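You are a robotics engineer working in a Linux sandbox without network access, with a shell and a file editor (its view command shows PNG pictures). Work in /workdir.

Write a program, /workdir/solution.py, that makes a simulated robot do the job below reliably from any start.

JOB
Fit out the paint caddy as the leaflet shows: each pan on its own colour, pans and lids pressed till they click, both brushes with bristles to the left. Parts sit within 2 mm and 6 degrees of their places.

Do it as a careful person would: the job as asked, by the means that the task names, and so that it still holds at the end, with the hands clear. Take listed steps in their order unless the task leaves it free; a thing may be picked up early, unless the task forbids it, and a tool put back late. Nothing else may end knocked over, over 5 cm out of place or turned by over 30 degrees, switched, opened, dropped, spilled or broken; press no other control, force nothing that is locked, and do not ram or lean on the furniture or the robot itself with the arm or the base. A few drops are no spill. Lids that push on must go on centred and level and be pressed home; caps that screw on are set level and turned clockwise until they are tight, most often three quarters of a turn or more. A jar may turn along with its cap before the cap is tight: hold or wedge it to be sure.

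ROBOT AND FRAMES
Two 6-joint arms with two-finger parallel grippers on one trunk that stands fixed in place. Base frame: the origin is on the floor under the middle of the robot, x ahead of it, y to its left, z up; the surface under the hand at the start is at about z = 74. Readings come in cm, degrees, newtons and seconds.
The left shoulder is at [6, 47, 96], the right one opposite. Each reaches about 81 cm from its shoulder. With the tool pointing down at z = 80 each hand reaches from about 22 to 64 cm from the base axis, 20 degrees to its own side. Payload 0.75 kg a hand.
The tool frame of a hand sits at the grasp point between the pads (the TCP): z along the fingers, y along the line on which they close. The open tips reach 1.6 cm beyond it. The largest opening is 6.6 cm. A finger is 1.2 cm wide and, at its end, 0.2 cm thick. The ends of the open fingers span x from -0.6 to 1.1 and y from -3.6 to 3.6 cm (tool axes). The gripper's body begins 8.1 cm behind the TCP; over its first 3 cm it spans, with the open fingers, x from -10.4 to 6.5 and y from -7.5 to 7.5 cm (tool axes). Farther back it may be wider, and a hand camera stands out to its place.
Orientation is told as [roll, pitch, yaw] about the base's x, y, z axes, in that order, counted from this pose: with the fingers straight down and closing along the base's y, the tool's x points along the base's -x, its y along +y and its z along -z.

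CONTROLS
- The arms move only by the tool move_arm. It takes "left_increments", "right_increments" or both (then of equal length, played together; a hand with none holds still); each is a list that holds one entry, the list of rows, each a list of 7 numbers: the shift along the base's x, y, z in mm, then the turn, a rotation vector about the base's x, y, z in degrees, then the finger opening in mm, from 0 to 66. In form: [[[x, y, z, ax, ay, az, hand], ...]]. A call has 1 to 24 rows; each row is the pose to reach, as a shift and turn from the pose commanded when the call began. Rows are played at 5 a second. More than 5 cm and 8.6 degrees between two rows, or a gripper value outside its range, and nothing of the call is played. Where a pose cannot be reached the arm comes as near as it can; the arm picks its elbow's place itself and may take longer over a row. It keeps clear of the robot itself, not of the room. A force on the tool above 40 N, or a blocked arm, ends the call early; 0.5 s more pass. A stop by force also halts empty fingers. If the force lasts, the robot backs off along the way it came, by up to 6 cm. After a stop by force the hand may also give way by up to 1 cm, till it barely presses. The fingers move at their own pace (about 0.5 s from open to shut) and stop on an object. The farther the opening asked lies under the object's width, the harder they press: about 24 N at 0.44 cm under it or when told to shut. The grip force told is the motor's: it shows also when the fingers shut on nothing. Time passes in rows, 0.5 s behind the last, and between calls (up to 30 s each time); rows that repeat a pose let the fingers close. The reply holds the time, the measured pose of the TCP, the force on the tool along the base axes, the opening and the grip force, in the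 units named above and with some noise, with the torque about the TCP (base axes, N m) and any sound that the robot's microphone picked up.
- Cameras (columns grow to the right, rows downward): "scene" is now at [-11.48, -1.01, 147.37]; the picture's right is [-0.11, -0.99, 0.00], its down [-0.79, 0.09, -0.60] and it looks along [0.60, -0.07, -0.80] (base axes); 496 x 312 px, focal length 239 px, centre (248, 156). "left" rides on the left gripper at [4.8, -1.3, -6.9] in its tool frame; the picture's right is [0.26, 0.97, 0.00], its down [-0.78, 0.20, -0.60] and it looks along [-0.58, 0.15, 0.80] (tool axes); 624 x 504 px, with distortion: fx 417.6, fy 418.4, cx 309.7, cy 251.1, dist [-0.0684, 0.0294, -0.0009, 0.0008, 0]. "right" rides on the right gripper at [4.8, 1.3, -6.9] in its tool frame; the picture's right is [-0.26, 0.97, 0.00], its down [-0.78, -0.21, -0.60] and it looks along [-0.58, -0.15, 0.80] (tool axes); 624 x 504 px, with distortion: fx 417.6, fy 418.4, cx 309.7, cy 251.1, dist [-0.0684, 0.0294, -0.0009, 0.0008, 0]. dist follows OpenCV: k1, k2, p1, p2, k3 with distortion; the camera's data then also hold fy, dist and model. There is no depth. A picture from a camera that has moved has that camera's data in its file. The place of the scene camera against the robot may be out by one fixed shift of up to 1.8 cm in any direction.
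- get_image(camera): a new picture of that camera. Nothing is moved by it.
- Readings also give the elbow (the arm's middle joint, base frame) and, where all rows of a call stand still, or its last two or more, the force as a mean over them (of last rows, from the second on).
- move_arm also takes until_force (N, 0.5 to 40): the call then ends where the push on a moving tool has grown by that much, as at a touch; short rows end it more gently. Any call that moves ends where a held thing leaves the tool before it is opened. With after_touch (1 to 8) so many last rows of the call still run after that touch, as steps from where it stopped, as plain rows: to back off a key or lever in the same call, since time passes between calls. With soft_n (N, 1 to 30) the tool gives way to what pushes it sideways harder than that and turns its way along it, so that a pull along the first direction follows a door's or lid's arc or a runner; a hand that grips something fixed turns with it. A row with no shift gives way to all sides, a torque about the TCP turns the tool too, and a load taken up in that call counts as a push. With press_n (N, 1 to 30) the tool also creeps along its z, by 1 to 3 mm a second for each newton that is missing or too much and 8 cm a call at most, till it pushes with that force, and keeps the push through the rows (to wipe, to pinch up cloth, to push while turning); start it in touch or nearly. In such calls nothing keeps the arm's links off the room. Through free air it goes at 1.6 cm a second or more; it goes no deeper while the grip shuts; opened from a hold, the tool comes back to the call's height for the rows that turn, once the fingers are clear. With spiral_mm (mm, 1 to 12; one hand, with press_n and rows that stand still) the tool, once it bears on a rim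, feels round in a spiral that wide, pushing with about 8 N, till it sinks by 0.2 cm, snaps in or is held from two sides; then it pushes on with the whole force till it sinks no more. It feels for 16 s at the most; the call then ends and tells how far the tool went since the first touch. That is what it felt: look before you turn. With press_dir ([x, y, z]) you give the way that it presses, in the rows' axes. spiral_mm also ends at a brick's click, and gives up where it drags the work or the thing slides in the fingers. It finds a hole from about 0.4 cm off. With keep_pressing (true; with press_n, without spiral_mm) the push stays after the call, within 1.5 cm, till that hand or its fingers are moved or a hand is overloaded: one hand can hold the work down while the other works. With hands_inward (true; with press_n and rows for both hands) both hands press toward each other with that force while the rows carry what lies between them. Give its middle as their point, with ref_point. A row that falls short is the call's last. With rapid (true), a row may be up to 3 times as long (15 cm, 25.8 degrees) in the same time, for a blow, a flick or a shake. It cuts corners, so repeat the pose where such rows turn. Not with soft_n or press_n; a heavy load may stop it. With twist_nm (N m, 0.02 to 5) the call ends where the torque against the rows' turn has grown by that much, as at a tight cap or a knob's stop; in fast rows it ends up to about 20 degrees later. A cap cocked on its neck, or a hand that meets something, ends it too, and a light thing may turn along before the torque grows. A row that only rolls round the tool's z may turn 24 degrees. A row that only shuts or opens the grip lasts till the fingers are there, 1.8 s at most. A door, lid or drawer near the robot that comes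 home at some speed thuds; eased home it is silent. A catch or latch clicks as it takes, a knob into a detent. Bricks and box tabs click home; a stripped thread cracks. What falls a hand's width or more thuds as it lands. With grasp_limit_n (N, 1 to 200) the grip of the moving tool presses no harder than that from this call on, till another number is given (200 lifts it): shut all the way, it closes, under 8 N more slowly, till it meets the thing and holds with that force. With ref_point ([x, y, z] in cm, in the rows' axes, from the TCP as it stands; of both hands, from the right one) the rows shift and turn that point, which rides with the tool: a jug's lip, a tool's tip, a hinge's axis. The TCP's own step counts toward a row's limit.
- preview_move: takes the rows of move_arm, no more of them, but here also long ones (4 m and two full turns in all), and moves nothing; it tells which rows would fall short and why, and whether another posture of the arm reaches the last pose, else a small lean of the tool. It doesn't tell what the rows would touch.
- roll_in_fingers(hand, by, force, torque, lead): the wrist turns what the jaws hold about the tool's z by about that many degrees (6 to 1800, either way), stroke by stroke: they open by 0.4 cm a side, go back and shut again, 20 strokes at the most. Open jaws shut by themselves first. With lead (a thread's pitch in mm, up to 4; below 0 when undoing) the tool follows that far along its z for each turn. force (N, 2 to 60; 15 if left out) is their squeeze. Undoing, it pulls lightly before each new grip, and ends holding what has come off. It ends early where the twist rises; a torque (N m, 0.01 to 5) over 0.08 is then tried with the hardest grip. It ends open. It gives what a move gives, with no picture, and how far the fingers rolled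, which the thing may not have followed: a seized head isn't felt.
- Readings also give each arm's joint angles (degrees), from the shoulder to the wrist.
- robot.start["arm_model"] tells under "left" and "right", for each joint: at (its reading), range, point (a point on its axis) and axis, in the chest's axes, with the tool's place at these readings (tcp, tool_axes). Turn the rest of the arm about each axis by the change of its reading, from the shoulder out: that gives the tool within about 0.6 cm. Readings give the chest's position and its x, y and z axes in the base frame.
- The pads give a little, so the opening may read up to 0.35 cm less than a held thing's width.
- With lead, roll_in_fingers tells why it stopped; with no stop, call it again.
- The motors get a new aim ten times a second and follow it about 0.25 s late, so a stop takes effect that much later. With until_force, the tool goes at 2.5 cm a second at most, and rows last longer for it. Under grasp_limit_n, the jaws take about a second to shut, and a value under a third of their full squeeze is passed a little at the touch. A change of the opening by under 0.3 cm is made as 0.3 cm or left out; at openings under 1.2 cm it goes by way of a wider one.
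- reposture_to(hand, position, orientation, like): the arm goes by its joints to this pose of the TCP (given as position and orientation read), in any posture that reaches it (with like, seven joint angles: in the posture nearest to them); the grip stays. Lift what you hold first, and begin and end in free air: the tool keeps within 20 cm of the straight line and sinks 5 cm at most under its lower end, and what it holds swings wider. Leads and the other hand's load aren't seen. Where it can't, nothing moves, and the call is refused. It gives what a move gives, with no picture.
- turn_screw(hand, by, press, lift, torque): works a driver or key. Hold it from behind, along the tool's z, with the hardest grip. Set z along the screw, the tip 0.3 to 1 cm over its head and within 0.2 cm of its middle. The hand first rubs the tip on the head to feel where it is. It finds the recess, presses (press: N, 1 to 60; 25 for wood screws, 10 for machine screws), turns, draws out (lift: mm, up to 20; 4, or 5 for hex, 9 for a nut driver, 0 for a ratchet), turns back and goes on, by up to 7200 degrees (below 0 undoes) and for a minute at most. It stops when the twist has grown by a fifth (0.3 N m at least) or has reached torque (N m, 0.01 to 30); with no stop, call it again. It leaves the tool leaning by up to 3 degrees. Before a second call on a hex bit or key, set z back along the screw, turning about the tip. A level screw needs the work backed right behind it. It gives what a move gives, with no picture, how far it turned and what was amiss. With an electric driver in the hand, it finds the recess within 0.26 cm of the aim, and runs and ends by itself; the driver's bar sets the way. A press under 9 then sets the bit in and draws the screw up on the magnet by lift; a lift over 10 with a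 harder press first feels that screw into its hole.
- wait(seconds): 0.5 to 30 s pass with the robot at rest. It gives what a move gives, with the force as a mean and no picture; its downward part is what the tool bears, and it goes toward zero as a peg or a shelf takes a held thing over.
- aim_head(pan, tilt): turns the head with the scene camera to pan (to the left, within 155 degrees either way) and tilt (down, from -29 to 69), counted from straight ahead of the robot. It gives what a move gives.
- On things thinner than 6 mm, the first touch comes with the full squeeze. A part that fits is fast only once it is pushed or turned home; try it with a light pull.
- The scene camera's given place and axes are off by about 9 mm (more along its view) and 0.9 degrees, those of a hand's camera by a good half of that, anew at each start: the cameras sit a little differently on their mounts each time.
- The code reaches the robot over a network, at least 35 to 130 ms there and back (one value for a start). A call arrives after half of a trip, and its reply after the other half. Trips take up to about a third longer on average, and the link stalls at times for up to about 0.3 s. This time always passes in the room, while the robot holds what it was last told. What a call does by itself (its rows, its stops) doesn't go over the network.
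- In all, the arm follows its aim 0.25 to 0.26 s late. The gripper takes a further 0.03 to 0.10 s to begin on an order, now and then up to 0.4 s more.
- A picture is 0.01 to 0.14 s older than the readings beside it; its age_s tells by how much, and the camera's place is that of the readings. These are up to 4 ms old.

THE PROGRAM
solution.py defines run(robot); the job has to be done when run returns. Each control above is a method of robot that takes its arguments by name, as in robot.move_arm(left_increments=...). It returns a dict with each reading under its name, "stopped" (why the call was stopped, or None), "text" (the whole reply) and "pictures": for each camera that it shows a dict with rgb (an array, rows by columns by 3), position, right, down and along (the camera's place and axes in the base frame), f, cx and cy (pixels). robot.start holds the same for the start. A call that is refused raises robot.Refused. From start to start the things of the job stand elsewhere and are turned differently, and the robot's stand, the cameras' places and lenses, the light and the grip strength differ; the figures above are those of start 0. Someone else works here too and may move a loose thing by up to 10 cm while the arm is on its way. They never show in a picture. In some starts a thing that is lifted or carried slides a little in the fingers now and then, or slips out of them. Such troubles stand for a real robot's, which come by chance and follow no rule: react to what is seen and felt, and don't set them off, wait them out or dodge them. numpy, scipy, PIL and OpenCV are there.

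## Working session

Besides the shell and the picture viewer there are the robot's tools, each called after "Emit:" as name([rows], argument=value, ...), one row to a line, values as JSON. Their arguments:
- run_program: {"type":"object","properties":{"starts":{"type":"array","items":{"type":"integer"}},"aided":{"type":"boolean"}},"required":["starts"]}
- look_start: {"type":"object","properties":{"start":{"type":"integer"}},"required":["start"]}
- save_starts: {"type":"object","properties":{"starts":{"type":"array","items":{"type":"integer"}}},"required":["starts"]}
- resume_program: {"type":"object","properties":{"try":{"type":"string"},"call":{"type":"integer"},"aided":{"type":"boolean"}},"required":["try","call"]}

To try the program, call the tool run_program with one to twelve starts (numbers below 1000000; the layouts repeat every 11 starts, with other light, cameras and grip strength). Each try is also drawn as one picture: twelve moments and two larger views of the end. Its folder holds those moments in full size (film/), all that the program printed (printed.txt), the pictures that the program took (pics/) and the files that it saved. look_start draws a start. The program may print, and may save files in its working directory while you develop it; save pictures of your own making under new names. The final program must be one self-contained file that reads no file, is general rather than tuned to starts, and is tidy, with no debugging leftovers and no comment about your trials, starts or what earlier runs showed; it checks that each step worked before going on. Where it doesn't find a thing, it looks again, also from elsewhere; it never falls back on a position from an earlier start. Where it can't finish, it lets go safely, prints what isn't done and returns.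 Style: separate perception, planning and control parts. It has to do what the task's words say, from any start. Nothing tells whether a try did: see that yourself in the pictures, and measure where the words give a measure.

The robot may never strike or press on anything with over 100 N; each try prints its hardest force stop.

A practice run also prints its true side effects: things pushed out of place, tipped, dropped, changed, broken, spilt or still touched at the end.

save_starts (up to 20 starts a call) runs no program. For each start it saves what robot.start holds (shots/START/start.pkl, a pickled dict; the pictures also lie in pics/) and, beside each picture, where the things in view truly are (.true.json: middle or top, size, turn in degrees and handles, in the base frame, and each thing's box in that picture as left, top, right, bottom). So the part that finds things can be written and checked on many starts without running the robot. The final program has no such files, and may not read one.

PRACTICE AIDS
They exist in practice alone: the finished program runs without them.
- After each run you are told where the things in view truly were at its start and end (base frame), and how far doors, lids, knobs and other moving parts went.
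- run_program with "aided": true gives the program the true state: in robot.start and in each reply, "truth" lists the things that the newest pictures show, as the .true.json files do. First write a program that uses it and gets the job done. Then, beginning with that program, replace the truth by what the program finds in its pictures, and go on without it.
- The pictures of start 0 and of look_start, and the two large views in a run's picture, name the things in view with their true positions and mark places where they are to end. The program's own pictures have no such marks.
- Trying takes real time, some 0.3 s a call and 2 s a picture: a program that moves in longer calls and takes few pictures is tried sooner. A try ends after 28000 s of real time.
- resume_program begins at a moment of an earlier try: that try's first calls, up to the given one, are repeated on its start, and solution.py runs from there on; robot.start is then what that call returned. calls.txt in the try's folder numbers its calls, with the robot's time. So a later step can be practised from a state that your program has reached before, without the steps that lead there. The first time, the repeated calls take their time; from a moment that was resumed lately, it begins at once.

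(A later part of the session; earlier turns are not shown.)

```bash
cd /workdir && ls && wc -l src/* && cat build.sh && cat solution.py && cat dev/harness.py
```

```text
build.sh
dev
pics
runs
shots
solution.py
src
start0
tmp
    99 src/a_head.py
   316 src/b_shapes.py
   205 src/c_view.py
   120 src/d_caddy.py
   247 src/e_parts.py
   252 src/f_arm.py
   102 src/g_views.py
   296 src/h_plan.py
   255 src/i_hand.py
   277 src/j_job.py
  2169 total
#!/bin/bash
cd /workdir; cat src/[a-z]_*.py > dev/core.py
import sys; sys.path.insert(0,'/workdir/dev')
from harness import *
def run(robot):
    drive(robot,lambda job: job.work())
"""dev only: run a Job with tracing and checkpoints"""
from rec import *
import traceback
def truths(kind):
    return [t for t in (Rec.now.last.get('truth') or []) if kind_of(t)==kind]
def log(*a): 
    with open('trace.txt','a') as f: print(f'[{Rec.now.n}]',*a,file=f)
def checkpoint(job,name):
    r=job.robot; job.robot=None
    for h in job.hands.values(): h.arm.robot=None; h.arm._reply=h.arm.reply; h.arm.reply={k:v for k,v in h.arm.reply.items() if k!='pictures'}
    try: pickle.dump((r.n,job),open(f'ck_{name}.pkl','wb'))
    finally:
        job.robot=r
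        for h in job.hands.values(): h.arm.robot=r; h.arm.reply=h.arm.__dict__.pop('_reply')
    log('CHECKPOINT',name,r.n)
def restore(robot,run,name):
    n,job=pickle.load(open(f'/workdir/runs/{run}/ck_{name}.pkl','rb')); r=Rec(robot,n); job.robot=r
    for h in job.hands.values(): h.arm.robot=r; h.arm.__dict__.pop('_reply',None)
    same=lambda q: next(p for p in PLACES if p.kind==q.kind and np.allclose(p.pose[:2,3],q.pose[:2,3],atol=.5))
    r.job=job; job.world.filled=[same(q) for q in job.world.filled]; job.begun={same(q) for q in job.begun}; job.clicked={same(q) for q in job.clicked}
    return r,job
LAST={}
def keep(name):
    f=getattr(core,name)
    def g(*a,**k): LAST[name]=r=f(*a,**k); return r
    setattr(core,name,g)
for _n in ('fit_held','track_caddy','best_fit','calibrate','brush_shift'): keep(_n)
def trace(cls,name,show=lambda s,a,r:''):
    f=getattr(cls,name)
    def g(s,*a,**k):
        old=Rec.now.tag; Rec.now.tag=name if name not in('watch',) else old
        try: r=f(s,*a,**k)
        except Trouble as e: log(name,'TROUBLE',e); raise
        finally: Rec.now.tag=old
        log(name,show(s,a,r)); return r
    setattr(cls,name,g)
P=lambda p: p and f'{p.kind}({p.place[0]:.1f},{p.place[1]:.1f}) s{p.share:.2f} d{p.distance:.0f}'
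CD=lambda c: f'({c[0,3]:.2f},{c[1,3]:.2f},{c[2,3]:.2f},{yaw_of(c):.1f})'
def tc(): return [(t['centre'][:2],t['yaw']) for t in truths('caddy')]
trace(Job,'survey',lambda s,a,r:f'{a[0]} {len(s.world.parts)} parts; off {[(k,s.surplus(k)) for k in {p.kind for p in PLACES} if s.surplus(k)]}')
trace(Job,'inspect',lambda s,a,r:f'{np.round(a[0][:2])} -> {[P(p) for p in r if np.linalg.norm(p.place-a[0])<4]}')
trace(Job,'close_look',lambda s,a,r:f'{P(a[1])} -> {P(r)}')
trace(Hand,'take',lambda s,a,r:f'{a[1]} w{s.width} lean {tilt_of(a[0].tool@np.diag([1,-1,-1,1])):.0f} skew {a[0].skew} off {s.held[:3,3]-a[0].held[:3,3]}')
trace(Hand,'set_down',lambda s,a,r:P(r))
trace(Hand,'sight',lambda s,a,r:f'{CD(s.world.caddy)} truth {tc()}')
trace(Hand,'drag',lambda s,a,r:f'{s.arm.side} got {CD(s.world.caddy)}')
def _watch(s,a,r):
    o=f'caddy {CD(s.world.caddy)} s{LAST["track_caddy"].share:.2f} n{LAST["track_caddy"].count}'
    if s.kind and s.kind!='brush': o+=f' held {s.held[:3,3]} {turn_of(s.held[:3,:3]@TOOL_DOWN).round(1)} s{LAST["fit_held"].share:.2f}'
    if s.kind and getattr(s,'place',None): o+=f' rel {gap(np.eye(4),inverse(s.mouth(s.place))@s.arm.pose@s.held)}'
    if s.kind: o+=f' T{[(t["foot_top_z"][0],t["tilt"]) for t in truths(s.kind) if np.linalg.norm(t["centre"]-s.arm.pose[:3,3])<4]}'
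    return o
trace(Hand,'watch',_watch)
_play=Arm.play
def play(s,c):
    try: _play(s,c)
    finally:
        e=[x for x in extra(s.reply) if 'picture' not in x and 'stops so far' not in x]
        if e or s.reply['stopped']: log('   TEXT',s.reply['stopped'],e)
Arm.play=play
trace(Hand,'press',lambda s,a,r:f'{a[1]} {r} F{s.arm.reply[s.arm.side+"_wrist_force"]} rel {gap(np.eye(4),inverse(s.world.caddy@a[0].pose)@s.arm.pose@s.held)}')
trace(Hand,'enter',lambda s,a,r:f'{s.kind} {a[1]} {r} sunk {s.sunk(a[0]):.2f}')

_put_in=Hand.put_in
def put_in(s,place):
    s.place=place; job=Rec.now.job; checkpoint(job,f'held{PLACES.index(place)}'); return _put_in(s,place)
Hand.put_in=put_in
def rel_truth(place):
    c=truths('caddy')
    if not c: return None
    C=flat_pose(*c[0]['centre'][:2],CADDY_Z,c[0]['yaw']+90*0)
    return [(t['centre'],t['foot_top_z'],t['tilt'],t['yaw']) for t in truths(place.kind) if np.linalg.norm((np.array(t['centre'])-carry(Rec.now.job.world.caddy,place.pose[:3,3]))[:2])<2.5]
trace(Hand,'find_in',lambda s,a,r:f'{a[0].kind} sits={sits(a[0],r)} {None if r is None else gap(np.eye(4),r)} s{LAST["best_fit"].share:.2f} T{rel_truth(a[0])} {tc()}')
trace(Hand,'tamp',lambda s,a,r:f'{a[0].kind} {r}')
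trace(Hand,'true_up',lambda s,a,r:f'shift {LAST["brush_shift"]} rel {gap(np.eye(4),inverse(s.world.caddy@a[0].pose)@s.arm.pose@s.held)}')
trace(Job,'fill',lambda s,a,r:f'{a[0].kind} {r}')
trace(Job,'gather_sights',lambda s,a,r:f'{a[0]} n{len(a[2])} cost {r.cost:.0f} split {r.split} {CD(r.last)} truth {tc()} {r.offsets.ravel()}')
_complete=Job.complete
def complete(s,place):
    try: return _complete(s,place)
    finally: checkpoint(s,f'done{PLACES.index(place)}')
Job.complete=complete
_home=Job.bring_caddy_home
def home(s):
    checkpoint(s,'stock'); _home(s); checkpoint(s,'home')
Job.bring_caddy_home=home
def drive(robot,action,restored=None):
    if restored: robot,job=restore(robot,*restored)
    else: robot=Rec(robot); job=robot.job=Job(robot)
    try:
        action(job)
        job.leave()
    except Exception: log(traceback.format_exc()); print('CRASH',traceback.format_exc())
    finally: robot.save()
```

```bash
cd /workdir && cat src/j_job.py
```

```text
# ======================================================================================
# The job
# ======================================================================================

SIDES = {"left": ((20, 0), (77, 63)), "right": ((20, -61), (77, 2))}
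KINDS = {place.kind for place in PLACES}
HEAD_AIMS = ((0, 55), (-10, 48), (10, 48), (0, 42))


class Job:
    def __init__(self, robot):
        self.robot, self.world = robot, World()
        self.rng = np.random.default_rng(0)
        self.hands = {side: Hand(Arm(robot, side), self.world) for side in SIDES}
        self.sample_views = {}
        self.head_aims = cycle(HEAD_AIMS)
        self.busy = None
        self.begun, self.clicked = set(), set()     # places that may hold a part; places whose part has clicked

    def use(self, side):
        """Gives one hand to work with, once the other is out of its way."""
        if self.busy not in (None, side):
            self.park(self.busy)
        self.busy = side
        return self.hands[side]

    def park(self, side):
        hand = self.hands[side]
        hand.travel(parking_pose(hand.arm), WIDE_OPEN)

    def free_hand(self):
        """Puts back what the working hand still holds."""
        hand = self.hands[self.busy]
        try:
            if hand.holds():
                part = hand.set_down(hand.grip.tool)
                self.world.note([part] if off_caddy(self.world.caddy, part.place) > 0 else [])
        finally:
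            if hand.kind:
                hand.let_go(WIDE_OPEN)

    def persist(self, step, tries, after_trouble=()):
        """Repeats a step till it tells that it is done. Tells whether it did."""
        for _ in range(tries):
            try:
                if step():
                    return True
            except Missing as trouble:
                print("Giving up:", trouble)
                break
            except Trouble as trouble:
                print("Trying again:", trouble)
                for remedy in (self.free_hand, *after_trouble):
                    with suppress(Trouble):
                        remedy()
        return False

    def overview(self):
        """Finds the caddy and the leaflet with the head's camera, aimed another way each time."""
        for side in SIDES:
            self.busy = side
            self.hands[side].arm.move(parking_pose(self.hands[side].arm))
        for pan, tilt in islice(self.head_aims, len(HEAD_AIMS)):
            self.robot.aim_head(pan=pan, tilt=tilt)
            picture = self.robot.get_image(camera="scene")["pictures"]["scene"]
            view = View(picture, table_colour(picture["rgb"]))
            self.world.caddy, self.world.leaflet = search_caddy(view)[0], find_leaflet(view)
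            if self.world.leaflet is not None:
                break

    def gather_sights(self, side, count, sights):
        """Shows the caddy to a hand's camera from about this many postures, and calibrates by all sights so far."""
        hand, world, wanted = self.use(side), self.world, len(sights) + count
        for _ in range(4):
            for tool in calibration_poses(hand.arm, world, wanted - len(sights), self.rng):
                hand.travel(tool)
                view = hand.arm.look()
                fit = find_caddy(view, world.caddy)
                if fit:
                    sights.append(Sight(hand.arm, view, fit))
                    calibration = calibrate(sights)
                    world.caddy = calibration.last
            if len(sights) >= wanted - count // 4:
                hand.arm.finger_margin, self.sample_views[side] = 6, view
                return calibration
        raise Trouble("the caddy does not show")

    def orient(self):
        """Finds the caddy, and works out where the hands truly are from how they see it."""
        self.overview()
        world, sights = self.world, []
        rough = world.caddy
        for side, count in (("left", 6), ("right", 7), ("left", 2)):
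            calibration = self.gather_sights(side, count, sights)
        error = gap(rough, calibration.first)[:3]
        if world.leaflet is not None and np.linalg.norm(error) < 3.5:
            world.leaflet = shifted(world.leaflet, error)
        return True

    def survey(self, side, points):
        hand = self.use(side)
        for tool in survey_poses(hand.arm, self.world, self.sample_views[side], points, self.rng):
            hand.travel(tool, WIDE_OPEN)
            self.world.note(find_parts(hand.arm.look(), self.world.caddy))

    def inspect(self, point, distance=30.0):
        """Looks at a point of the table and round it. Gives the parts that show."""
        hand = self.use(self.busy if abs(point[1]) < 8 else "left" if point[1] > 0 else "right")
        tool = inspection_pose(hand.arm, self.world, point, distance, self.rng)
        if tool is None:
            return []
        hand.travel(tool, WIDE_OPEN)
        found = find_parts(hand.arm.look(), self.world.caddy, point, 20)
        self.world.note(found)
        return found

    def surplus(self, kind):
        """How many more loose parts of a kind are known than there are open places for."""
        return (sum(part.kind == kind for part in self.world.parts)
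                - sum(place.kind == kind for place in PLACES if place not in self.world.filled))

    def recheck_surplus(self):
        for part in sorted(self.world.parts, key=lambda part: part.share):
            if part in self.world.parts and self.surplus(part.kind) > 0:
                self.world.forget(part)
                self.inspect(part.place, 24)

    def take_stock(self, kinds=KINDS):
        """Looks over the table till all parts of these kinds are known."""
        for attempt in range(4):
            self.recheck_surplus()
            lacking = {place.side for place in PLACES if place.kind in kinds and self.surplus(place.kind) < 0}
            for side in sorted(SIDES if lacking and attempt > 1 else lacking, key=lambda side: side != self.busy):
                self.survey(side, table_points(*SIDES[side]))
        return True

    def close_look(self, hand, part):
        """The part as the hovering hand sees it now, or None if it is not there."""
        world, view = self.world, hand.arm.look()
        found = find_parts(view, world.caddy, part.place, 12)
        world.forget(part)
        world.note(found)
        if not any(other.overlaps(part) for other in found):
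            found = self.inspect(part.place, 22)
        return next((other for other in found if other.kind == part.kind and other in world.parts
                     and np.linalg.norm(other.place - part.place) < 1.5), None)

    def pick(self, side, part, final):
        """Takes the part, unless a close look tells that it is elsewhere or cannot be taken so. Gives the part as it lay."""
        hand = self.use(side)
        hand.travel(best_grip([hand.arm], part, self.world, final).backed(HOVER), WIDE_OPEN)
        part = self.close_look(hand, part)
        grip = part and best_grip([hand.arm], part, self.world, final)
        if not grip:
            raise Trouble("a part is not where it was")
        self.use(side).take(grip, part.kind)
        self.world.forget(part)
        return part

    def move_aside(self, part, way):
        """Moves a part to where it is off the caddy's way and easy to take."""
        final = self.hands[next(place.side for place in PLACES if place.kind == part.kind)]
        for hand in sorted(self.hands.values(), key=lambda hand: hand is not final):
            grip = best_grip([hand.arm], part, self.world, False)
            if grip and free_spot(grip, part, final.arm, self.world, way) is not None:
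                part = self.pick(hand.arm.side, part, False)
                spot = free_spot(hand.grip, part, final.arm, self.world, way)
                return self.world.note([hand.set_down(hand.grip.tool if spot is None else spot)])
        raise Trouble(f"the {part.kind} is out of reach")

    def step_caddy(self):
        """Clears a part off the caddy's way, or draws the caddy along it. Tells whether it is home."""
        world = self.world
        if is_home(world.caddy):
            return True
        blocking = parts_in_way(world)
        if blocking:
            part = min(blocking, key=lambda part: np.linalg.norm(part.place - self.hands[self.busy].arm.chain.shoulder))
            return self.move_aside(part, caddy_way(world.caddy))
        drag = best_drag([hand.arm for hand in self.hands.values()], world)
        if drag is None:
            raise Trouble("the caddy is out of reach")
        arm, pinch = drag
        hand = self.use(arm.side)
        hand.travel(world.caddy @ pinch @ pose((0, 0, -HOVER)), WIDE_OPEN)
        hand.sight()
        hand.drag(pinch)
        hand.sight()

    def refind_caddy(self):
        hand = self.hands[self.busy]
        tool = inspection_pose(hand.arm, self.world, carry(self.world.caddy, (-5, 0, 0)), 28, self.rng)
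        if tool is not None:
            hand.travel(tool, WIDE_OPEN)
            hand.sight()

    def bring_caddy_home(self):
        self.persist(self.step_caddy, 30, (self.refind_caddy, self.take_stock))

    def keep_caddy_home(self):
        self.refind_caddy()
        if not is_home(self.world.caddy, 2.0):
            self.bring_caddy_home()

    def nearest(self, kind, arm):
        """The loose part of this kind that lies nearest to the arm."""
        for _ in range(2):
            if not any(part.kind == kind for part in self.world.parts):
                self.take_stock([kind])
        parts = [part for part in self.world.parts if part.kind == kind]
        if not parts:
            raise Missing(f"no {kind} shows anywhere")
        return min(parts, key=lambda part: np.linalg.norm(part.place - arm.chain.shoulder))

    def fetch(self, place):
        """Takes a part for this place with the grip that puts it in, moving it first if it cannot be taken so."""
        arm = self.hands[place.side].arm
        for _ in range(3):
            part = self.nearest(place.kind, arm)
            if best_grip([arm], part, self.world, True):
                return self.pick(place.side, part, True)
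            self.move_aside(part, [self.world.caddy])
        raise Trouble(f"the {place.kind} cannot be taken as it has to be")

    def fill(self, place):
        """Brings a part to its place, or mends the seat of the one that lies there. Tells whether it is home."""
        hand = self.use(place.side)
        seen = hand.find_in(place) if place in self.begun else None
        if place.clicks and place not in self.clicked:
            if sits(place, seen, 1.5) and hand.tamp(place):
                self.clicked.add(place)
                return True
        elif sits(place, seen):
            return True
        if seen is None:
            self.fetch(place)
        else:
            hand.take(seated_grip(hand.arm, place.kind, self.world.caddy @ place.pose @ seen), place.kind)
        self.begun.add(place)
        if hand.put_in(place):
            self.clicked.add(place)
            return True

    def complete(self, place):
        if self.persist(lambda: self.fill(place), 10, (self.keep_caddy_home,)):
            self.world.filled.append(place)

    def review(self, place):
        """Looks once more at a part that no click holds on the caddy, and seats it anew if it has shifted."""
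        if not sits(place, self.use(place.side).find_in(place), 2.0):
            self.world.filled.remove(place)
            self.complete(place)
        return True

    def work(self):
        if not self.persist(self.orient, 3):
            return
        self.persist(self.take_stock, 3)
        self.bring_caddy_home()
        for place in PLACES:
            if place.base is None or place.base in self.world.filled:
                self.complete(place)
        for place in list(self.world.filled):
            if place.kind in ("dish", "lid", "brush"):
                self.persist(lambda: self.review(place), 2)

    def leave(self):
        """Takes the hands clear and tells what is left to do."""
        self.persist(lambda: self.park(self.busy) or True, 3)
        left = [place.kind for place in PLACES if place not in self.world.filled]
        print("Not done: " + ", ".join(left) if left else "The caddy is fitted out.")


def run(robot):
    job = Job(robot)
    job.work()
    job.leave()
```

```bash
cd /workdir && cat src/a_head.py src/i_hand.py
```

```text
"""Fits out the paint caddy as its leaflet shows.

Parts of this file: geometry, shapes of the things, perception, arm control, planning, the job.
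Lengths are in cm and angles in degrees; poses are 4 x 4 matrices.
"""
import copy
from contextlib import suppress
from dataclasses import dataclass
from itertools import cycle, islice

import cv2
import numpy as np
from scipy.optimize import least_squares
from scipy.spatial.transform import Rotation

# ======================================================================================
# Geometry
# ======================================================================================

UP = np.array([0.0, 0.0, 1.0])
TOOL_DOWN = np.diag([-1.0, 1.0, -1.0])


def turn(vector):
    return Rotation.from_rotvec(vector, degrees=True).as_matrix()


def turn_of(matrix):
    return Rotation.from_matrix(matrix[:3, :3]).as_rotvec(degrees=True)


def pose(position=(0, 0, 0), rotation=None):
    out = np.eye(4)
    out[:3, 3] = position
    if rotation is not None:
        out[:3, :3] = rotation
    return out


def flat_pose(x, y, z, yaw):
    return pose((x, y, z), turn([0, 0, yaw]))


def nudge(six):
    """The pose for a shift followed by a rotation vector."""
    return pose(six[:3], turn(six[3:]))


def inverse(t):
    return pose(-t[:3, :3].T @ t[:3, 3], t[:3, :3].T)


def carry(t, points):
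    return np.asarray(points, float) @ t[:3, :3].T + t[:3, 3]


def shifted(t, shift):
    return pose(t[:3, 3] + shift, t[:3, :3])


def gap(start, goal):
    """Shift and rotation vector from one pose to another, in the axes both are given in."""
    return np.r_[goal[:3, 3] - start[:3, 3], turn_of(goal[:3, :3] @ start[:3, :3].T)]


def advanced(t, six):
    return pose(t[:3, 3] + six[:3], turn(six[3:]) @ t[:3, :3])


def hand_pose(position, yaw, lean=(0, 0, 0)):
    """The tool pointing down with its camera behind it as seen along the yaw, then turned by the lean."""
    return pose(position, turn(lean) @ turn([0, 0, yaw]) @ TOOL_DOWN)


def yaw_of(t):
    return np.degrees(np.arctan2(t[1, 0], t[0, 0]))


def tilt_of(t):
    return np.degrees(np.arccos(np.clip(t[2, 2], -1, 1)))


def wrapped(angle, period=360.0):
    return (angle + period / 2) % period - period / 2


def unit(v):
    return v / (np.linalg.norm(v, axis=-1, keepdims=True) + 1e-12)


def heading(angle):
    angle = np.radians(angle)
    return np.stack([np.cos(angle), np.sin(angle), 0 * angle], -1)


def box_corners(low, high):
    return np.array([(x, y, z) for x in (low[0], high[0]) for y in (low[1], high[1]) for z in (low[2], high[2])])


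# ======================================================================================
# Control: what a hand does with the things
# ======================================================================================

PINCH_WIDTH = 3.72
PINCH_OPENING = 5.6
PRYING = 0.038                          # how far each degree that the caddy lags the hand's turn opens the fingers
INSET = 0.25                            # how far inside its recess a part's low side comes down
TILT = np.array([5.0, 3.5])
LIGHT_PUSH = 2.0
GENTLE_PUSH = 5.0
FIRM_PUSH = 9.0
TAMPING_PUSHES = (11.0, 15.0, 19.0)
CORNERS = [(1, 1), (-1, -1), (1, -1), (-1, 1)]
SIDEWAYS = [(1, 0), (-1, 0), (0, 1), (0, -1)]


class Hand:
    """One arm at work. While it holds a part, kind tells which, grip how it was taken, and held its pose in the tool's frame."""

    def __init__(self, arm, world):
        self.arm, self.world = arm, world
        self.kind = self.grip = self.held = self.width = None

    def travel(self, goal, opening=None):
        points = hand_points(self.arm.opening if opening is None else opening)
        if self.kind:
            points = np.r_[points, carry(self.held, hull_of(self.kind))]
        self.arm.move(*route(self.arm, self.world, goal, points), opening=opening)

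    def hover(self, grip):
        """Goes to the pose from which this grip is taken, unless the hand is about there."""
        if np.linalg.norm(gap(self.arm.pose, grip.backed(HOVER)) / (1, 1, 1, 6, 6, 6)) > 2.5:
            self.travel(grip.backed(HOVER), WIDE_OPEN)

    def take(self, grip, kind):
        """Goes down from the hover pose and grips the part."""
        arm = self.arm
        self.hover(grip)
        arm.move(grip.backed(4), grip.backed(body_of(kind)[1, 2] + 0.3), stride=2.5, opening=grip.opening)
        arm.move(grip.tool, stride=0.8)
        arm.settle(grip.tool, 0.15)
        offset = (inverse(arm.pose) @ grip.tool)[:3, 3] * (1, 0, 1)
        arm.set_opening(max(grip.width - 1.0, 0))
        if not -0.35 < arm.width - grip.width < 0.35 + grip.skew / 30:
            self.let_go(grip.opening)
            raise Trouble(f"the fingers did not close on the {kind}")
        self.kind, self.grip, self.held, self.width = kind, grip, shifted(grip.held, offset), arm.width

    def let_go(self, opening):
        """Opens the fingers, draws them straight back and opens them wide."""
        self.kind = None
        self.arm.set_opening(opening)
        tool = self.arm.pose
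        self.arm.move(tool @ pose((0, 0, -2.0)), tool @ pose((0, 0, -4.5)), stride=2.5)
        self.arm.move(tool @ pose((0, 0, -HOVER)), stride=2.5, opening=WIDE_OPEN)

    def holds(self):
        return self.kind is not None and abs(self.arm.width - self.width) < 0.4

    def set_down(self, tool):
        """Sets the part down as it lay when it was taken, with the tool at about this pose. Gives the part."""
        lying = tool @ self.grip.held
        upright = lying @ inverse(self.held)
        tool = shifted(upright if self.arm.reaches(upright) else tool, -0.1 * UP)
        self.travel(lifted(self.arm, tool, 1.2))
        self.arm.move(tool, stride=0.4)
        part = Part(self.kind, shifted(lying, (self.arm.pose - tool)[:3, 3] * (1, 1, 0)), distance=SIGHT_RANGE)
        self.let_go(self.grip.opening)
        return part

    def sight(self):
        """Looks again for the caddy, which may have moved far."""
        fit = find_caddy(self.arm.look(), self.world.caddy, self.world.filled)
        if fit is None:
            raise Trouble("the caddy does not show")
        self.world.caddy = levelled(fit.pose)

    def drag(self, pinch):
        """Pinches the caddy between two slots and draws it as far toward home as the arm can."""
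        arm, world = self.arm, self.world
        grip = world.caddy @ pinch
        arm.move(shifted(grip, 1.2 * UP), stride=2.5, opening=PINCH_OPENING)
        arm.settle(shifted(grip, 1.2 * UP), 0.25)
        arm.move(shifted(grip, -0.2 * UP), stride=0.5)
        arm.set_opening(PINCH_WIDTH - 1.0)
        square, width = inverse(world.caddy) @ arm.pose, arm.width
        pinch, tips = square, carry(square, TIP)
        try:
            if abs(width - PINCH_WIDTH) > 0.4:
                raise Trouble("the fingers did not close on the caddy")
            for _ in range(4):
                way = [world.caddy] + caddy_way(world.caddy)
                path = drag_path(arm, world, pinch, way)
                if len(path) < 3 or is_home(world.caddy, 0.6) or not width - 0.2 < arm.width < PINCH_OPENING - 0.5:
                    break
                loads = drag_loads(way, len(path))
                arm.follow(path + path[-1:], None, np.r_[loads, loads[-1:]], inverse(pinch)[:3, 3])
                lag = np.sign(loads[:, 5].sum()) * max(arm.width - width, 0) / PRYING
                pinch = pose(tips, turn([0, 0, lag])) @ pose(-tips) @ square
                world.caddy = levelled(arm.pose @ inverse(pinch))
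            arm.follow([arm.angles] * 2)
        finally:
            self.let_go(PINCH_OPENING)

    def watch(self, entered=None):
        """Takes a picture and brings the poses of the caddy and of the held part up to date, with a part in the place entered."""
        view, filled = self.arm.look(), self.world.filled
        if self.kind and self.kind != "brush":
            fit = fit_held(view, self.kind, self.held, entered.buried if entered else -1.0)
            if fit.share > (0.62 if entered else 0.45):
                self.held = fit.pose
            elif not entered:
                raise Trouble(f"the {self.kind} does not show in the fingers")
        if self.kind:
            view.blank(carry(view.tool @ self.held, hull_of(self.kind)))
        elif entered and entered not in filled:
            filled = filled + [entered]
        fit = track_caddy(view, self.world.caddy, filled)
        if fit.count >= 40:
            if fit.share < 0.45:
                raise Trouble("the caddy is not where it was")
            self.world.caddy = fit.pose
        return view

    def mouth(self, place):
        """The held part's pose just as it enters its place."""
        return self.world.caddy @ place.pose @ pose(place.depth * UP)

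    def tilted(self, place, corner, inset, height):
        """The tool's pose with the part tipped toward a corner, that corner lying inset and at a height over the mouth.

        A lid goes over what the other parts go into, so that its low side is set outward instead.
        """
        low = np.r_[corner * body_of(self.kind)[1, :2], 0]
        tilt = turn([-TILT[1] * corner[1], TILT[0] * corner[0], 0])
        shift = corner * (inset if self.kind == "lid" else -inset)
        return self.mouth(place) @ pose(low + np.r_[shift, height], tilt) @ pose(-low) @ inverse(self.held)

    def corners(self, place):
        """The ways to tip the held part that the arm has reach for."""
        ways = np.array([(0, 0)] if self.kind == "brush" else SIDEWAYS if self.kind in ROUND else CORNERS, float)
        reach = [stretch(self.arm, self.tilted(place, way, 0, 1.3)) for way in ways]
        return [way for way, far in zip(ways, reach) if far <= max(58.0, min(reach))]

    def sunk(self, place):
        """How deep the held part lies in its place."""
        return -(inverse(self.mouth(place)) @ self.arm.pose @ self.held)[2, 3]

    def slide_in(self, place, corner):
        """Sets the tipped part's low corner into the recess and slides it against the wall, so that the rest drops in."""
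        arm, point = self.arm, self.held[:3, 3]
        arm.move(self.tilted(place, corner, INSET, 0.5), stride=0.5)
        for _ in range(3):
            goal = self.tilted(place, corner, INSET, 0.35)
            if np.linalg.norm((carry(goal, point) - carry(arm.pose, point))[:2]) > 0.08:
                arm.glide([goal] * 2, point)
        steps = [(INSET, 0.1, 0), (INSET, -0.15, 0.5), (INSET, -0.15, 1)]
        steps += [(inset, -0.2, 1) for inset in np.linspace(INSET, -0.25, 7)[1:]]
        steps += [(-0.25, -0.3, 1), (-0.1, -0.4, 1.5), (0, -0.4, 2), (0, -0.4, 1)]
        arm.glide([self.tilted(place, corner, inset, height) for inset, height, _ in steps], point,
                  [LIGHT_PUSH * share for _, _, share in steps])

    def press(self, place, push):
        """Sets the part level in its place, pushes it down and eases off. Tells whether it clicked."""
        arm = self.arm
        goal = arm.chain.solve(self.world.caddy @ place.pose @ inverse(self.held), arm.angles)
        pushes = np.r_[LIGHT_PUSH, np.arange(LIGHT_PUSH, push, 3.0), [push] * 3, push / 2, 1, 1]
        path = [arm.angles + (goal - arm.angles) * min(1.0, (row + 1) / 3) for row in range(len(pushes))]
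        arm.follow(path, None, downward(pushes), self.held[:3, 3])
        return self.clicked()

    def clicked(self):
        return "snap" in self.arm.sounds or "click" in self.arm.sounds

    def true_up(self, place, view):
        """Shifts the brush, which the view shows in its clips, along them till it lies at its place."""
        seat = self.world.caddy @ place.pose
        shift = brush_shift(view, seat)
        if shift is not None:
            self.held = inverse(view.tool) @ seat @ pose((shift, 0, 0))
        goal, point = seat @ inverse(self.held), self.held[:3, 3]
        for _ in range(5):
            if abs((inverse(seat) @ self.arm.pose @ self.held)[0, 3]) > 0.04:
                self.arm.glide([shifted(goal, 0.1 * UP)] * 2, point)

    def enter(self, place, corner):
        """Tries to bring the part, which hovers over its place, into it. Tells whether that worked."""
        self.watch()
        self.slide_in(place, corner)
        if self.press(place, FIRM_PUSH if place.clicks else GENTLE_PUSH):
            return True
        view = self.watch(place)
        entered = self.sunk(place) > (0.16 if place.clicks else place.depth - 0.25)
        if entered and self.kind == "brush":
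            self.true_up(place, view)
        return entered

    def put_in(self, place):
        """Puts the held part into its place and lets go. Tells whether it clicked."""
        corners = self.corners(place)
        self.arm.sounds = ""
        for attempt in range(4):
            corner = corners[attempt % len(corners)]
            if attempt:
                self.arm.move(shifted(self.arm.pose, (self.sunk(place) + 1.3) * UP), self.tilted(place, corner, INSET, 1.3), stride=0.6)
            else:
                self.travel(self.tilted(place, corner, INSET, 1.3))
            try:
                entered = self.enter(place, corner)
            except Trouble:
                if not self.clicked():
                    raise
                entered = True
            if entered:
                self.let_go(self.width + 1.0)
                return self.clicked()
        raise Trouble(f"the {self.kind} does not go into its place")

    def tamp(self, place):
        """Presses with the shut fingertips on the middle of a part that lies in its place. Tells whether it clicked."""
        arm = self.arm
        top = carry(self.world.caddy @ place.pose, body_of(place.kind)[1] * UP)
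        tool = leaning(flat_pose(*top, yaw_of(self.world.caddy @ place.pose)), (0, 0, 0), 0)
        arm.move(shifted(tool, 4 * UP), opening=0.0)
        arm.move(shifted(tool, 0.8 * UP), stride=1.0)
        arm.settle(shifted(tool, 0.8 * UP), 0.15)
        arm.sounds = ""
        for push in TAMPING_PUSHES:
            if not self.clicked():
                pushes = np.r_[0, LIGHT_PUSH, np.arange(LIGHT_PUSH, push, 3.0), [push] * 3, push / 2, 1]
                arm.follow([arm.chain.solve(tool, arm.angles)] * len(pushes), None, downward(pushes), TIP)
        self.let_go(0.0)
        return self.clicked()

    def find_in(self, place):
        """The pose, from this place on, of the part that lies in or on it; None if it shows from no side."""
        grip = seated_grip(self.arm, place.kind, self.world.caddy @ place.pose)
        self.hover(grip)
        seen = fit_placed(self.watch(place), self.world.caddy, place)
        for swing in (30, -30):
            aside = grip.backed(HOVER + 2) @ pose(rotation=turn([0, 0, swing]))
            if seen is None and self.arm.reaches(aside):
                self.travel(aside)
                seen = fit_placed(self.watch(place), self.world.caddy, place)
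        return seen


def sits(place, seen, slack=1.0):
    """Whether a part seen at this pose, from its place on, is in that place."""
    if seen is None:
        return False
    if place.kind == "brush":
        return abs(seen[0, 3]) < 0.08 * slack and abs(seen[1, 3]) < 0.3 and abs(yaw_of(seen)) < 3
    return np.linalg.norm(seen[:2, 3]) < 0.2 * slack and abs(seen[2, 3]) < 0.3 * slack and tilt_of(seen) < 4 * slack
```

```bash
cd /workdir && cat src/f_arm.py src/g_views.py
```

```text
# ======================================================================================
# Control: the arms
# ======================================================================================

JOINTS = [0, 1, 3, 4, 5, 6]
BASE, SHOULDER, ELBOW, SWIVEL, PITCH, ROLL = range(6)
PLAY = np.array([0.1, 0.73, 0.35, 0.07, 0.12, 0.1])     # how far friction lets each joint trail its command
STIFFNESS = np.array([2.4, 2.4, 2.4, 1.1, 1.1, 1.1])    # N m for a degree
UNBORNE = (4.0, (-0.7, 0, -13.0), 0.47)                 # the hand's weight that sags, where it acts; the upper arm's sag
MARGINS = np.array([5, 1, 5, 8, 5, 8])                  # kept to the joints' ends
WRIST_TO_TOOL = 20.0
ROWS_PER_CALL = 24
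WIDE_OPEN = 6.6


class Trouble(Exception):
    """A step could not be done."""


class Missing(Trouble):
    """A part shows nowhere, however it is looked for."""


def downward(pushes):
    return np.outer(pushes, (0, 0, -1, 0, 0, 0))


class Chain:
    """An arm's six joints: from their angles to the tool's pose and back."""

    def __init__(self, start, side):
        model = start["arm_model"][side]
        chest = pose(start["chest position"], np.array(start["chest axes"]).T)
        self.zero = np.array(model["at"])[JOINTS]
        self.limits = np.array(model["range"])[JOINTS]
        self.points = carry(chest, np.array(model["point"])[JOINTS])
        self.axes = unit(np.array(model["axis"])[JOINTS] @ chest[:3, :3].T)
        self.tool = chest @ pose(model["tcp"], np.array(model["tool_axes"]).T)
        self.tool[:3, :3] = Rotation.from_matrix(self.tool[:3, :3]).as_matrix()
        self.shoulder = self.points[1]

    def links(self, angles):
        turns = turn(self.axes * (angles - self.zero)[:, None])
        links = [np.eye(4)]
        for rotation, point in zip(turns, self.points):
            links.append(links[-1] @ pose(point - rotation @ point, rotation))
        return np.array(links)

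    def forward(self, angles):
        return self.links(angles)[-1] @ self.tool

    def motion(self, angles, point=(0, 0, 0)):
        """The tool's pose, and the shift of a point of it and its turn for a degree of each joint."""
        links = self.links(angles)
        tool = links[-1] @ self.tool
        axes = np.einsum("nij,nj->ni", links[:-1, :3, :3], self.axes)
        points = np.einsum("nij,nj->ni", links[:-1, :3, :3], self.points) + links[:-1, :3, 3]
        return tool, np.c_[np.cross(axes, carry(tool, point) - points) * np.pi / 180, axes].T

    def flex(self, angles, force, torque=(0, 0, 0), point=(0, 0, 0)):
        """How far the commands must lie beyond the joints for a point of the tool to push like this."""
        jacobian = self.motion(angles, point)[1]
        return (jacobian[:3].T @ force * 1.8 / np.pi + jacobian[3:].T @ torque) / STIFFNESS

    def sag(self, angles):
        weight, point, upper_arm = UNBORNE
        sag = self.flex(angles, -weight * UP, point=point)
        sag[SHOULDER] += upper_arm * np.sin(np.radians(angles[SHOULDER]))
        return sag

    def solve(self, goal, seed):
        """The angles nearest to the seed that give this pose, or None."""
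        angles = np.array(seed, float)
        for _ in range(50):
            tool, jacobian = self.motion(angles)
            miss = gap(tool, goal)
            if np.abs(miss).max() < 1e-4:
                return angles
            step = np.linalg.solve(jacobian.T @ jacobian + 1e-5 * np.eye(6), jacobian.T @ miss)
            angles += step * min(1.0, 25 / np.abs(step).max())
        return None

    def posture(self, goal):
        """The angles, elbow up and clear of the joints' ends, for a pose with the fingers pointing downward."""
        wrist = goal[:3, 3] - WRIST_TO_TOOL * goal[:3, 2] - self.shoulder
        if not 18 < np.linalg.norm(wrist) < 59.9:
            return None
        bearing = np.degrees(np.arctan2(wrist[1], wrist[0]))
        way = np.sign(self.axes[0, 2])
        roll = wrapped(bearing - yaw_of(goal[:3, :3] @ TOOL_DOWN))
        angles = self.solve(goal, [way * bearing, 30, 80, 0, 70, way * roll])
        if angles is None:
            return None
        angles = wrapped(angles)
        inside = (angles > self.limits[:, 0] + MARGINS) & (angles < self.limits[:, 1] - MARGINS)
        return angles if inside.all() and angles[ELBOW] > 22 and angles[PITCH] > 8 else None


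class Arm:
    """Moves one arm and takes its camera's pictures. Poses are true ones, as far as the arm is calibrated."""

    def __init__(self, robot, side):
        self.robot, self.side = robot, side
        self.chain = Chain(robot.start, side)
        self.take_reading(robot.start)
        self.command = self.read_angles - self.chain.sag(self.read_angles)
        self.offsets = np.zeros(6)      # true angles less those read
        self.way = np.zeros(6)          # the way each joint last went
        self.opening = WIDE_OPEN
        self.sounds = ""
        picture = robot.start["pictures"][side]
        self.white = table_colour(picture["rgb"])
        self.read_mount = inverse(self.chain.forward(self.read_angles)) @ camera_pose(picture)
        self.mount = self.read_mount
        self.finger_margin = 22

    def take_reading(self, reply):
        self.reply = reply
        rotation = Rotation.from_euler("xyz", reply[self.side + "_orientation"], degrees=True).as_matrix() @ TOOL_DOWN
        rough = np.array(reply[self.side + "_joint angles"])[JOINTS]
        exact = self.chain.solve(pose(reply[self.side + "_position"], rotation), rough)
        self.read_angles = rough if exact is None else exact
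        self.width = reply[self.side + "_grip_width"]

    @property
    def angles(self):
        return self.read_angles + self.offsets

    @property
    def pose(self):
        return self.chain.forward(self.angles)

    def reaches(self, goal):
        return self.chain.posture(goal) is not None

    def look(self):
        picture = self.robot.get_image(camera=self.side)["pictures"][self.side]
        view = View(picture, self.white)
        view.tool = self.pose
        view.pose = view.tool @ self.mount
        for hull in finger_hulls(self.width):
            view.blank(carry(view.tool, hull), self.finger_margin)
        return view

    def play(self, commands):
        """Sends these joint commands as the rows of one call."""
        origin = self.chain.forward(self.command)
        steps = [gap(origin, self.chain.forward(command)) for command in commands]
        rows = [[float(v) for v in (*step[:3] * 10, *step[3:], self.opening * 10)] for step in steps]
        try:
            self.take_reading(self.robot.move_arm(**{self.side + "_increments": [rows]}))
        except self.robot.Refused as refusal:
            raise Trouble(f"a move of the {self.side} arm was refused: {refusal}")
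        self.command = commands[-1]
        self.sounds += self.reply["text"]
        if self.reply["stopped"] or "out of reach" in self.reply["text"]:
            self.command = self.read_angles - self.chain.sag(self.read_angles)
        if self.reply["stopped"]:
            raise Trouble(f"the {self.side} arm was {self.reply['stopped']}")

    def follow(self, path, opening=None, loads=None, point=(0, 0, 0)):
        """Goes through these joint angles; the loads are the force and torque that a point of the tool is to put on its work.

        Each command leads its joint by the play that friction takes up, and by what the joint gives under the load.
        """
        self.opening = self.opening if opening is None else opening
        commands, anchor = [], self.angles
        for angles, load in zip(path, np.zeros((len(path), 6)) if loads is None else loads):
            turned = np.abs(angles - anchor) > 0.2 * PLAY
            self.way = np.where(turned, np.sign(angles - anchor), self.way)
            anchor = np.where(turned, angles, anchor)
            give = self.chain.flex(angles, load[:3], load[3:], point)
            if load[2]:
                self.way = np.where((np.abs(give) > 2 * PLAY) | (np.arange(6) == SHOULDER), np.sign(give), self.way)
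            commands.append(angles - self.offsets - self.chain.sag(angles) + self.way * PLAY + give)
        commands = self.in_steps(commands)
        for part in np.array_split(commands, int(np.ceil(len(commands) / ROWS_PER_CALL))):
            self.play(part)

    def in_steps(self, commands):
        """The commands, with more put between those that lie farther apart than a row may."""
        out = [self.command]
        for command in commands:
            step = gap(self.chain.forward(out[-1]), self.chain.forward(command))
            size = max(np.linalg.norm(step[:3]) / 4.8, np.linalg.norm(step[3:]) / 8.3)
            out += list(np.linspace(out[-1], command, 2 if size < 1 else int(1.3 * size) + 2)[1:])
        return np.array(out[1:])

    def path_to(self, goal, angles, stride):
        """Joint angles along a straight line to the goal, eased at both ends, with the tool turning as its joints allow."""
        start, last = self.chain.forward(angles), self.chain.posture(goal)
        if last is None:
            raise Trouble(f"the {self.side} arm cannot reach {goal[:3, 3].round(1)}")
        tools = [self.chain.forward(a) for a in np.linspace(angles, last, 7)]
        turning = max(np.linalg.norm(gap(a, b)[3:]) for a, b in zip(tools, tools[1:])) * 6
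        rows = max(np.linalg.norm(gap(start, goal)[:3]) / stride, turning / 7.5, np.abs(last - angles)[:3].max() / 7)
        steps = np.r_[0.5, np.ones(int(rows)), 0.5] if rows > 0.5 else np.ones(1)
        path = []
        for share in np.cumsum(steps) / steps.sum():
            plain = angles + (last - angles) * share
            tool = self.chain.forward(plain)
            line = start[:3, 3] + (goal[:3, 3] - start[:3, 3]) * share
            outward = np.linalg.norm((line - self.chain.shoulder)[:2]) > 24
            exact = self.chain.solve(pose(line if outward else np.r_[tool[:2, 3], line[2]], tool[:3, :3]), plain)
            path.append(plain if exact is None or np.abs(exact - plain).max() > 60 else exact)
        return path

    def path_through(self, goals, stride=4.2):
        path = [self.angles]
        for goal in goals:
            path += self.path_to(goal, path[-1], stride)
        return path[1:]

    def move(self, *goals, stride=4.2, opening=None):
        """Goes through free air along straight lines, so many cm in each row."""
        path = self.path_through(goals, stride)
        self.follow(path + path[-1:], opening)
        if np.linalg.norm(gap(self.pose, goals[-1]) / (1, 1, 1, 4, 4, 4)) > 3:
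            raise Trouble(f"the {self.side} arm did not get to {goals[-1][:3, 3].round(1)}")
        self.learn(path[-1])

    def learn(self, aim, share=0.6):
        """Rows count from the pose last commanded, which is not told: what a free move misses by shows where that lies."""
        self.command = self.command + share * (self.angles - aim)

    def settle(self, goal, within):
        """Corrects what a move has left."""
        for _ in range(3):
            if np.linalg.norm(gap(self.pose, goal)[:3]) > within:
                self.move(goal)

    def glide(self, goals, point, pushes=None):
        """Small steps that bring a point of the tool to where the goals have it, and the tool to their yaw.

        The elbow rests and the shoulder alone sets the height, so that a light push on the work lasts through them.
        """
        joints = [BASE, SHOULDER, PITCH, ROLL]
        tool, jacobian = self.chain.motion(self.angles, point)
        path = np.tile(self.angles, (len(goals), 1))
        for angles, goal in zip(path, goals):
            miss = np.r_[carry(goal, point) - carry(tool, point), gap(tool, goal)[5]]
            angles[joints] += np.linalg.solve(jacobian[[0, 1, 2, 5]][:, joints], miss)
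        self.way[[ELBOW, SWIVEL]] = 0
        self.follow(path, None, None if pushes is None else downward(pushes), point)
        if pushes is None:
            self.learn(path[-1], 0.5)

    def set_opening(self, opening):
        self.opening = opening
        self.play([self.command])


# ======================================================================================
# Planning: where to look from
# ======================================================================================

VIEW_Z = 84.0
OPEN_HAND = hand_points(WIDE_OPEN)
BETWEEN_TIPS = np.array([0.4, 0.0, 1.6])
WORK_AREA = np.array([(18.0, -62.0), (77.0, 64.0)])


def bearing_from(arm, point):
    return np.degrees(np.arctan2(*(np.asarray(point)[:2] - arm.chain.shoulder[:2])[::-1]))


def parking_pose(arm):
    return hand_pose(arm.chain.shoulder + (25, 0.1 * arm.chain.shoulder[1], 4), 0)


def view_pose(arm, target, distance, swing=0.0, lean=(0, 0)):
    """The tool's pose for seeing the target between the fingertips.

    Swing turns the tool from the way out from its shoulder; lean tips the fingers to the left and outward.
    """
    bearing = bearing_from(arm, target)
    tool = hand_pose((0, 0, 0), bearing + swing, turn([0, 0, bearing]) @ [lean[0], -lean[1], 0])
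    eye = arm.mount[:3, 3]
    return shifted(tool, target - carry(tool, eye + distance * unit(BETWEEN_TIPS - eye)))


def in_free_air(arm, world, tool):
    """Whether the hand keeps above the things, off the robot's platform and short of the leaflet."""
    return (tool[2, 3] >= VIEW_Z and 23 <= tool[0, 3] <= 62 and arm.reaches(tool)
            and world.off_fixtures(carry(tool, OPEN_HAND)).min() > 3)


def inspection_pose(arm, world, target, distance, rng):
    """A pose that shows the target from about this far, or from farther if it must; a new one each time."""
    for loosening in np.linspace(0, 1, 150):
        tool = view_pose(arm, target, distance + 25 * loosening ** 2, rng.uniform(-60, 60), (0, rng.uniform(-12, 8 + 25 * loosening)))
        if in_free_air(arm, world, tool):
            return tool
    return None


def calibration_poses(arm, world, count, rng):
    """Poses that show the caddy from postures as unlike each other as may be."""
    poses, features = [], []
    for _ in range(500):
        target = carry(world.caddy, (rng.uniform(-11, 3), rng.uniform(-1, 5), 0))
        tool = view_pose(arm, target, rng.uniform(17, 36), rng.uniform(-125, 125), (rng.uniform(-18, 18), rng.uniform(-12, 32)))
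        if len(poses) < 60 and tool[2, 3] < 100 and in_free_air(arm, world, tool):
            poses.append(tool)
            features.append(arm.chain.posture(tool) / [40, 30, 30, 14, 16, 45])
    features = np.array(features)
    chosen = [int(np.abs(features[:, ROLL]).argmin())]
    while len(chosen) < min(count, len(poses)):
        chosen.append(int(np.linalg.norm(features[:, None] - features[chosen], axis=2).min(1).argmax()))
    return [poses[k] for k in sorted(chosen, key=lambda k: features[k, ROLL])]


def well_seen(view, points):
    """Which points of the table a view shows, with room round them, from near and steeply enough."""
    sight = view.eye - points
    distance = np.linalg.norm(sight, axis=1)
    seen = (distance < 56) & (sight[:, 2] > 0.62 * distance)
    for offset in heading(np.arange(4) * 90.0) * 2.5:
        seen &= view.shows(view.project(points + offset))
    return seen


def survey_poses(arm, world, sample_view, points, rng):
    """A few poses whose pictures together show the points, as far as the arm can show them."""
    poses, cover = [], []
    for _ in range(700):
        target = points[rng.integers(len(points))]
        tool = view_pose(arm, target, rng.uniform(38, 48), rng.normal(0, 50), (0, rng.uniform(-20, 15)))
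        if len(poses) < 200 and in_free_air(arm, world, tool):
            poses.append(tool)
            cover.append(well_seen(sample_view.seen_from(tool @ arm.mount), points))
    chosen, unseen = [], np.ones(len(points), bool)
    while poses:
        gains = (np.array(cover) & unseen).sum(1)
        if gains.max() < max(1, 0.006 * len(points)):
            break
        chosen.append(poses[gains.argmax()])
        unseen &= ~cover[gains.argmax()]
    return shortest_tour(arm, chosen)


def shortest_tour(arm, poses):
    left, tour, angles = [(arm.chain.posture(tool), tool) for tool in poses], [], arm.angles
    while left:
        angles, tool = left.pop(int(np.argmin([np.abs((other - angles) * [2, 2, 1, 1, 1, 1]).max() for other, _ in left])))
        tour.append(tool)
    return tour


def table_points(low, high, spacing=3.0):
    xs, ys = np.meshgrid(np.arange(low[0], high[0] + 0.1, spacing), np.arange(low[1], high[1] + 0.1, spacing))
    return np.c_[xs.ravel(), ys.ravel(), np.full(xs.size, TABLE_Z + 1)]
```

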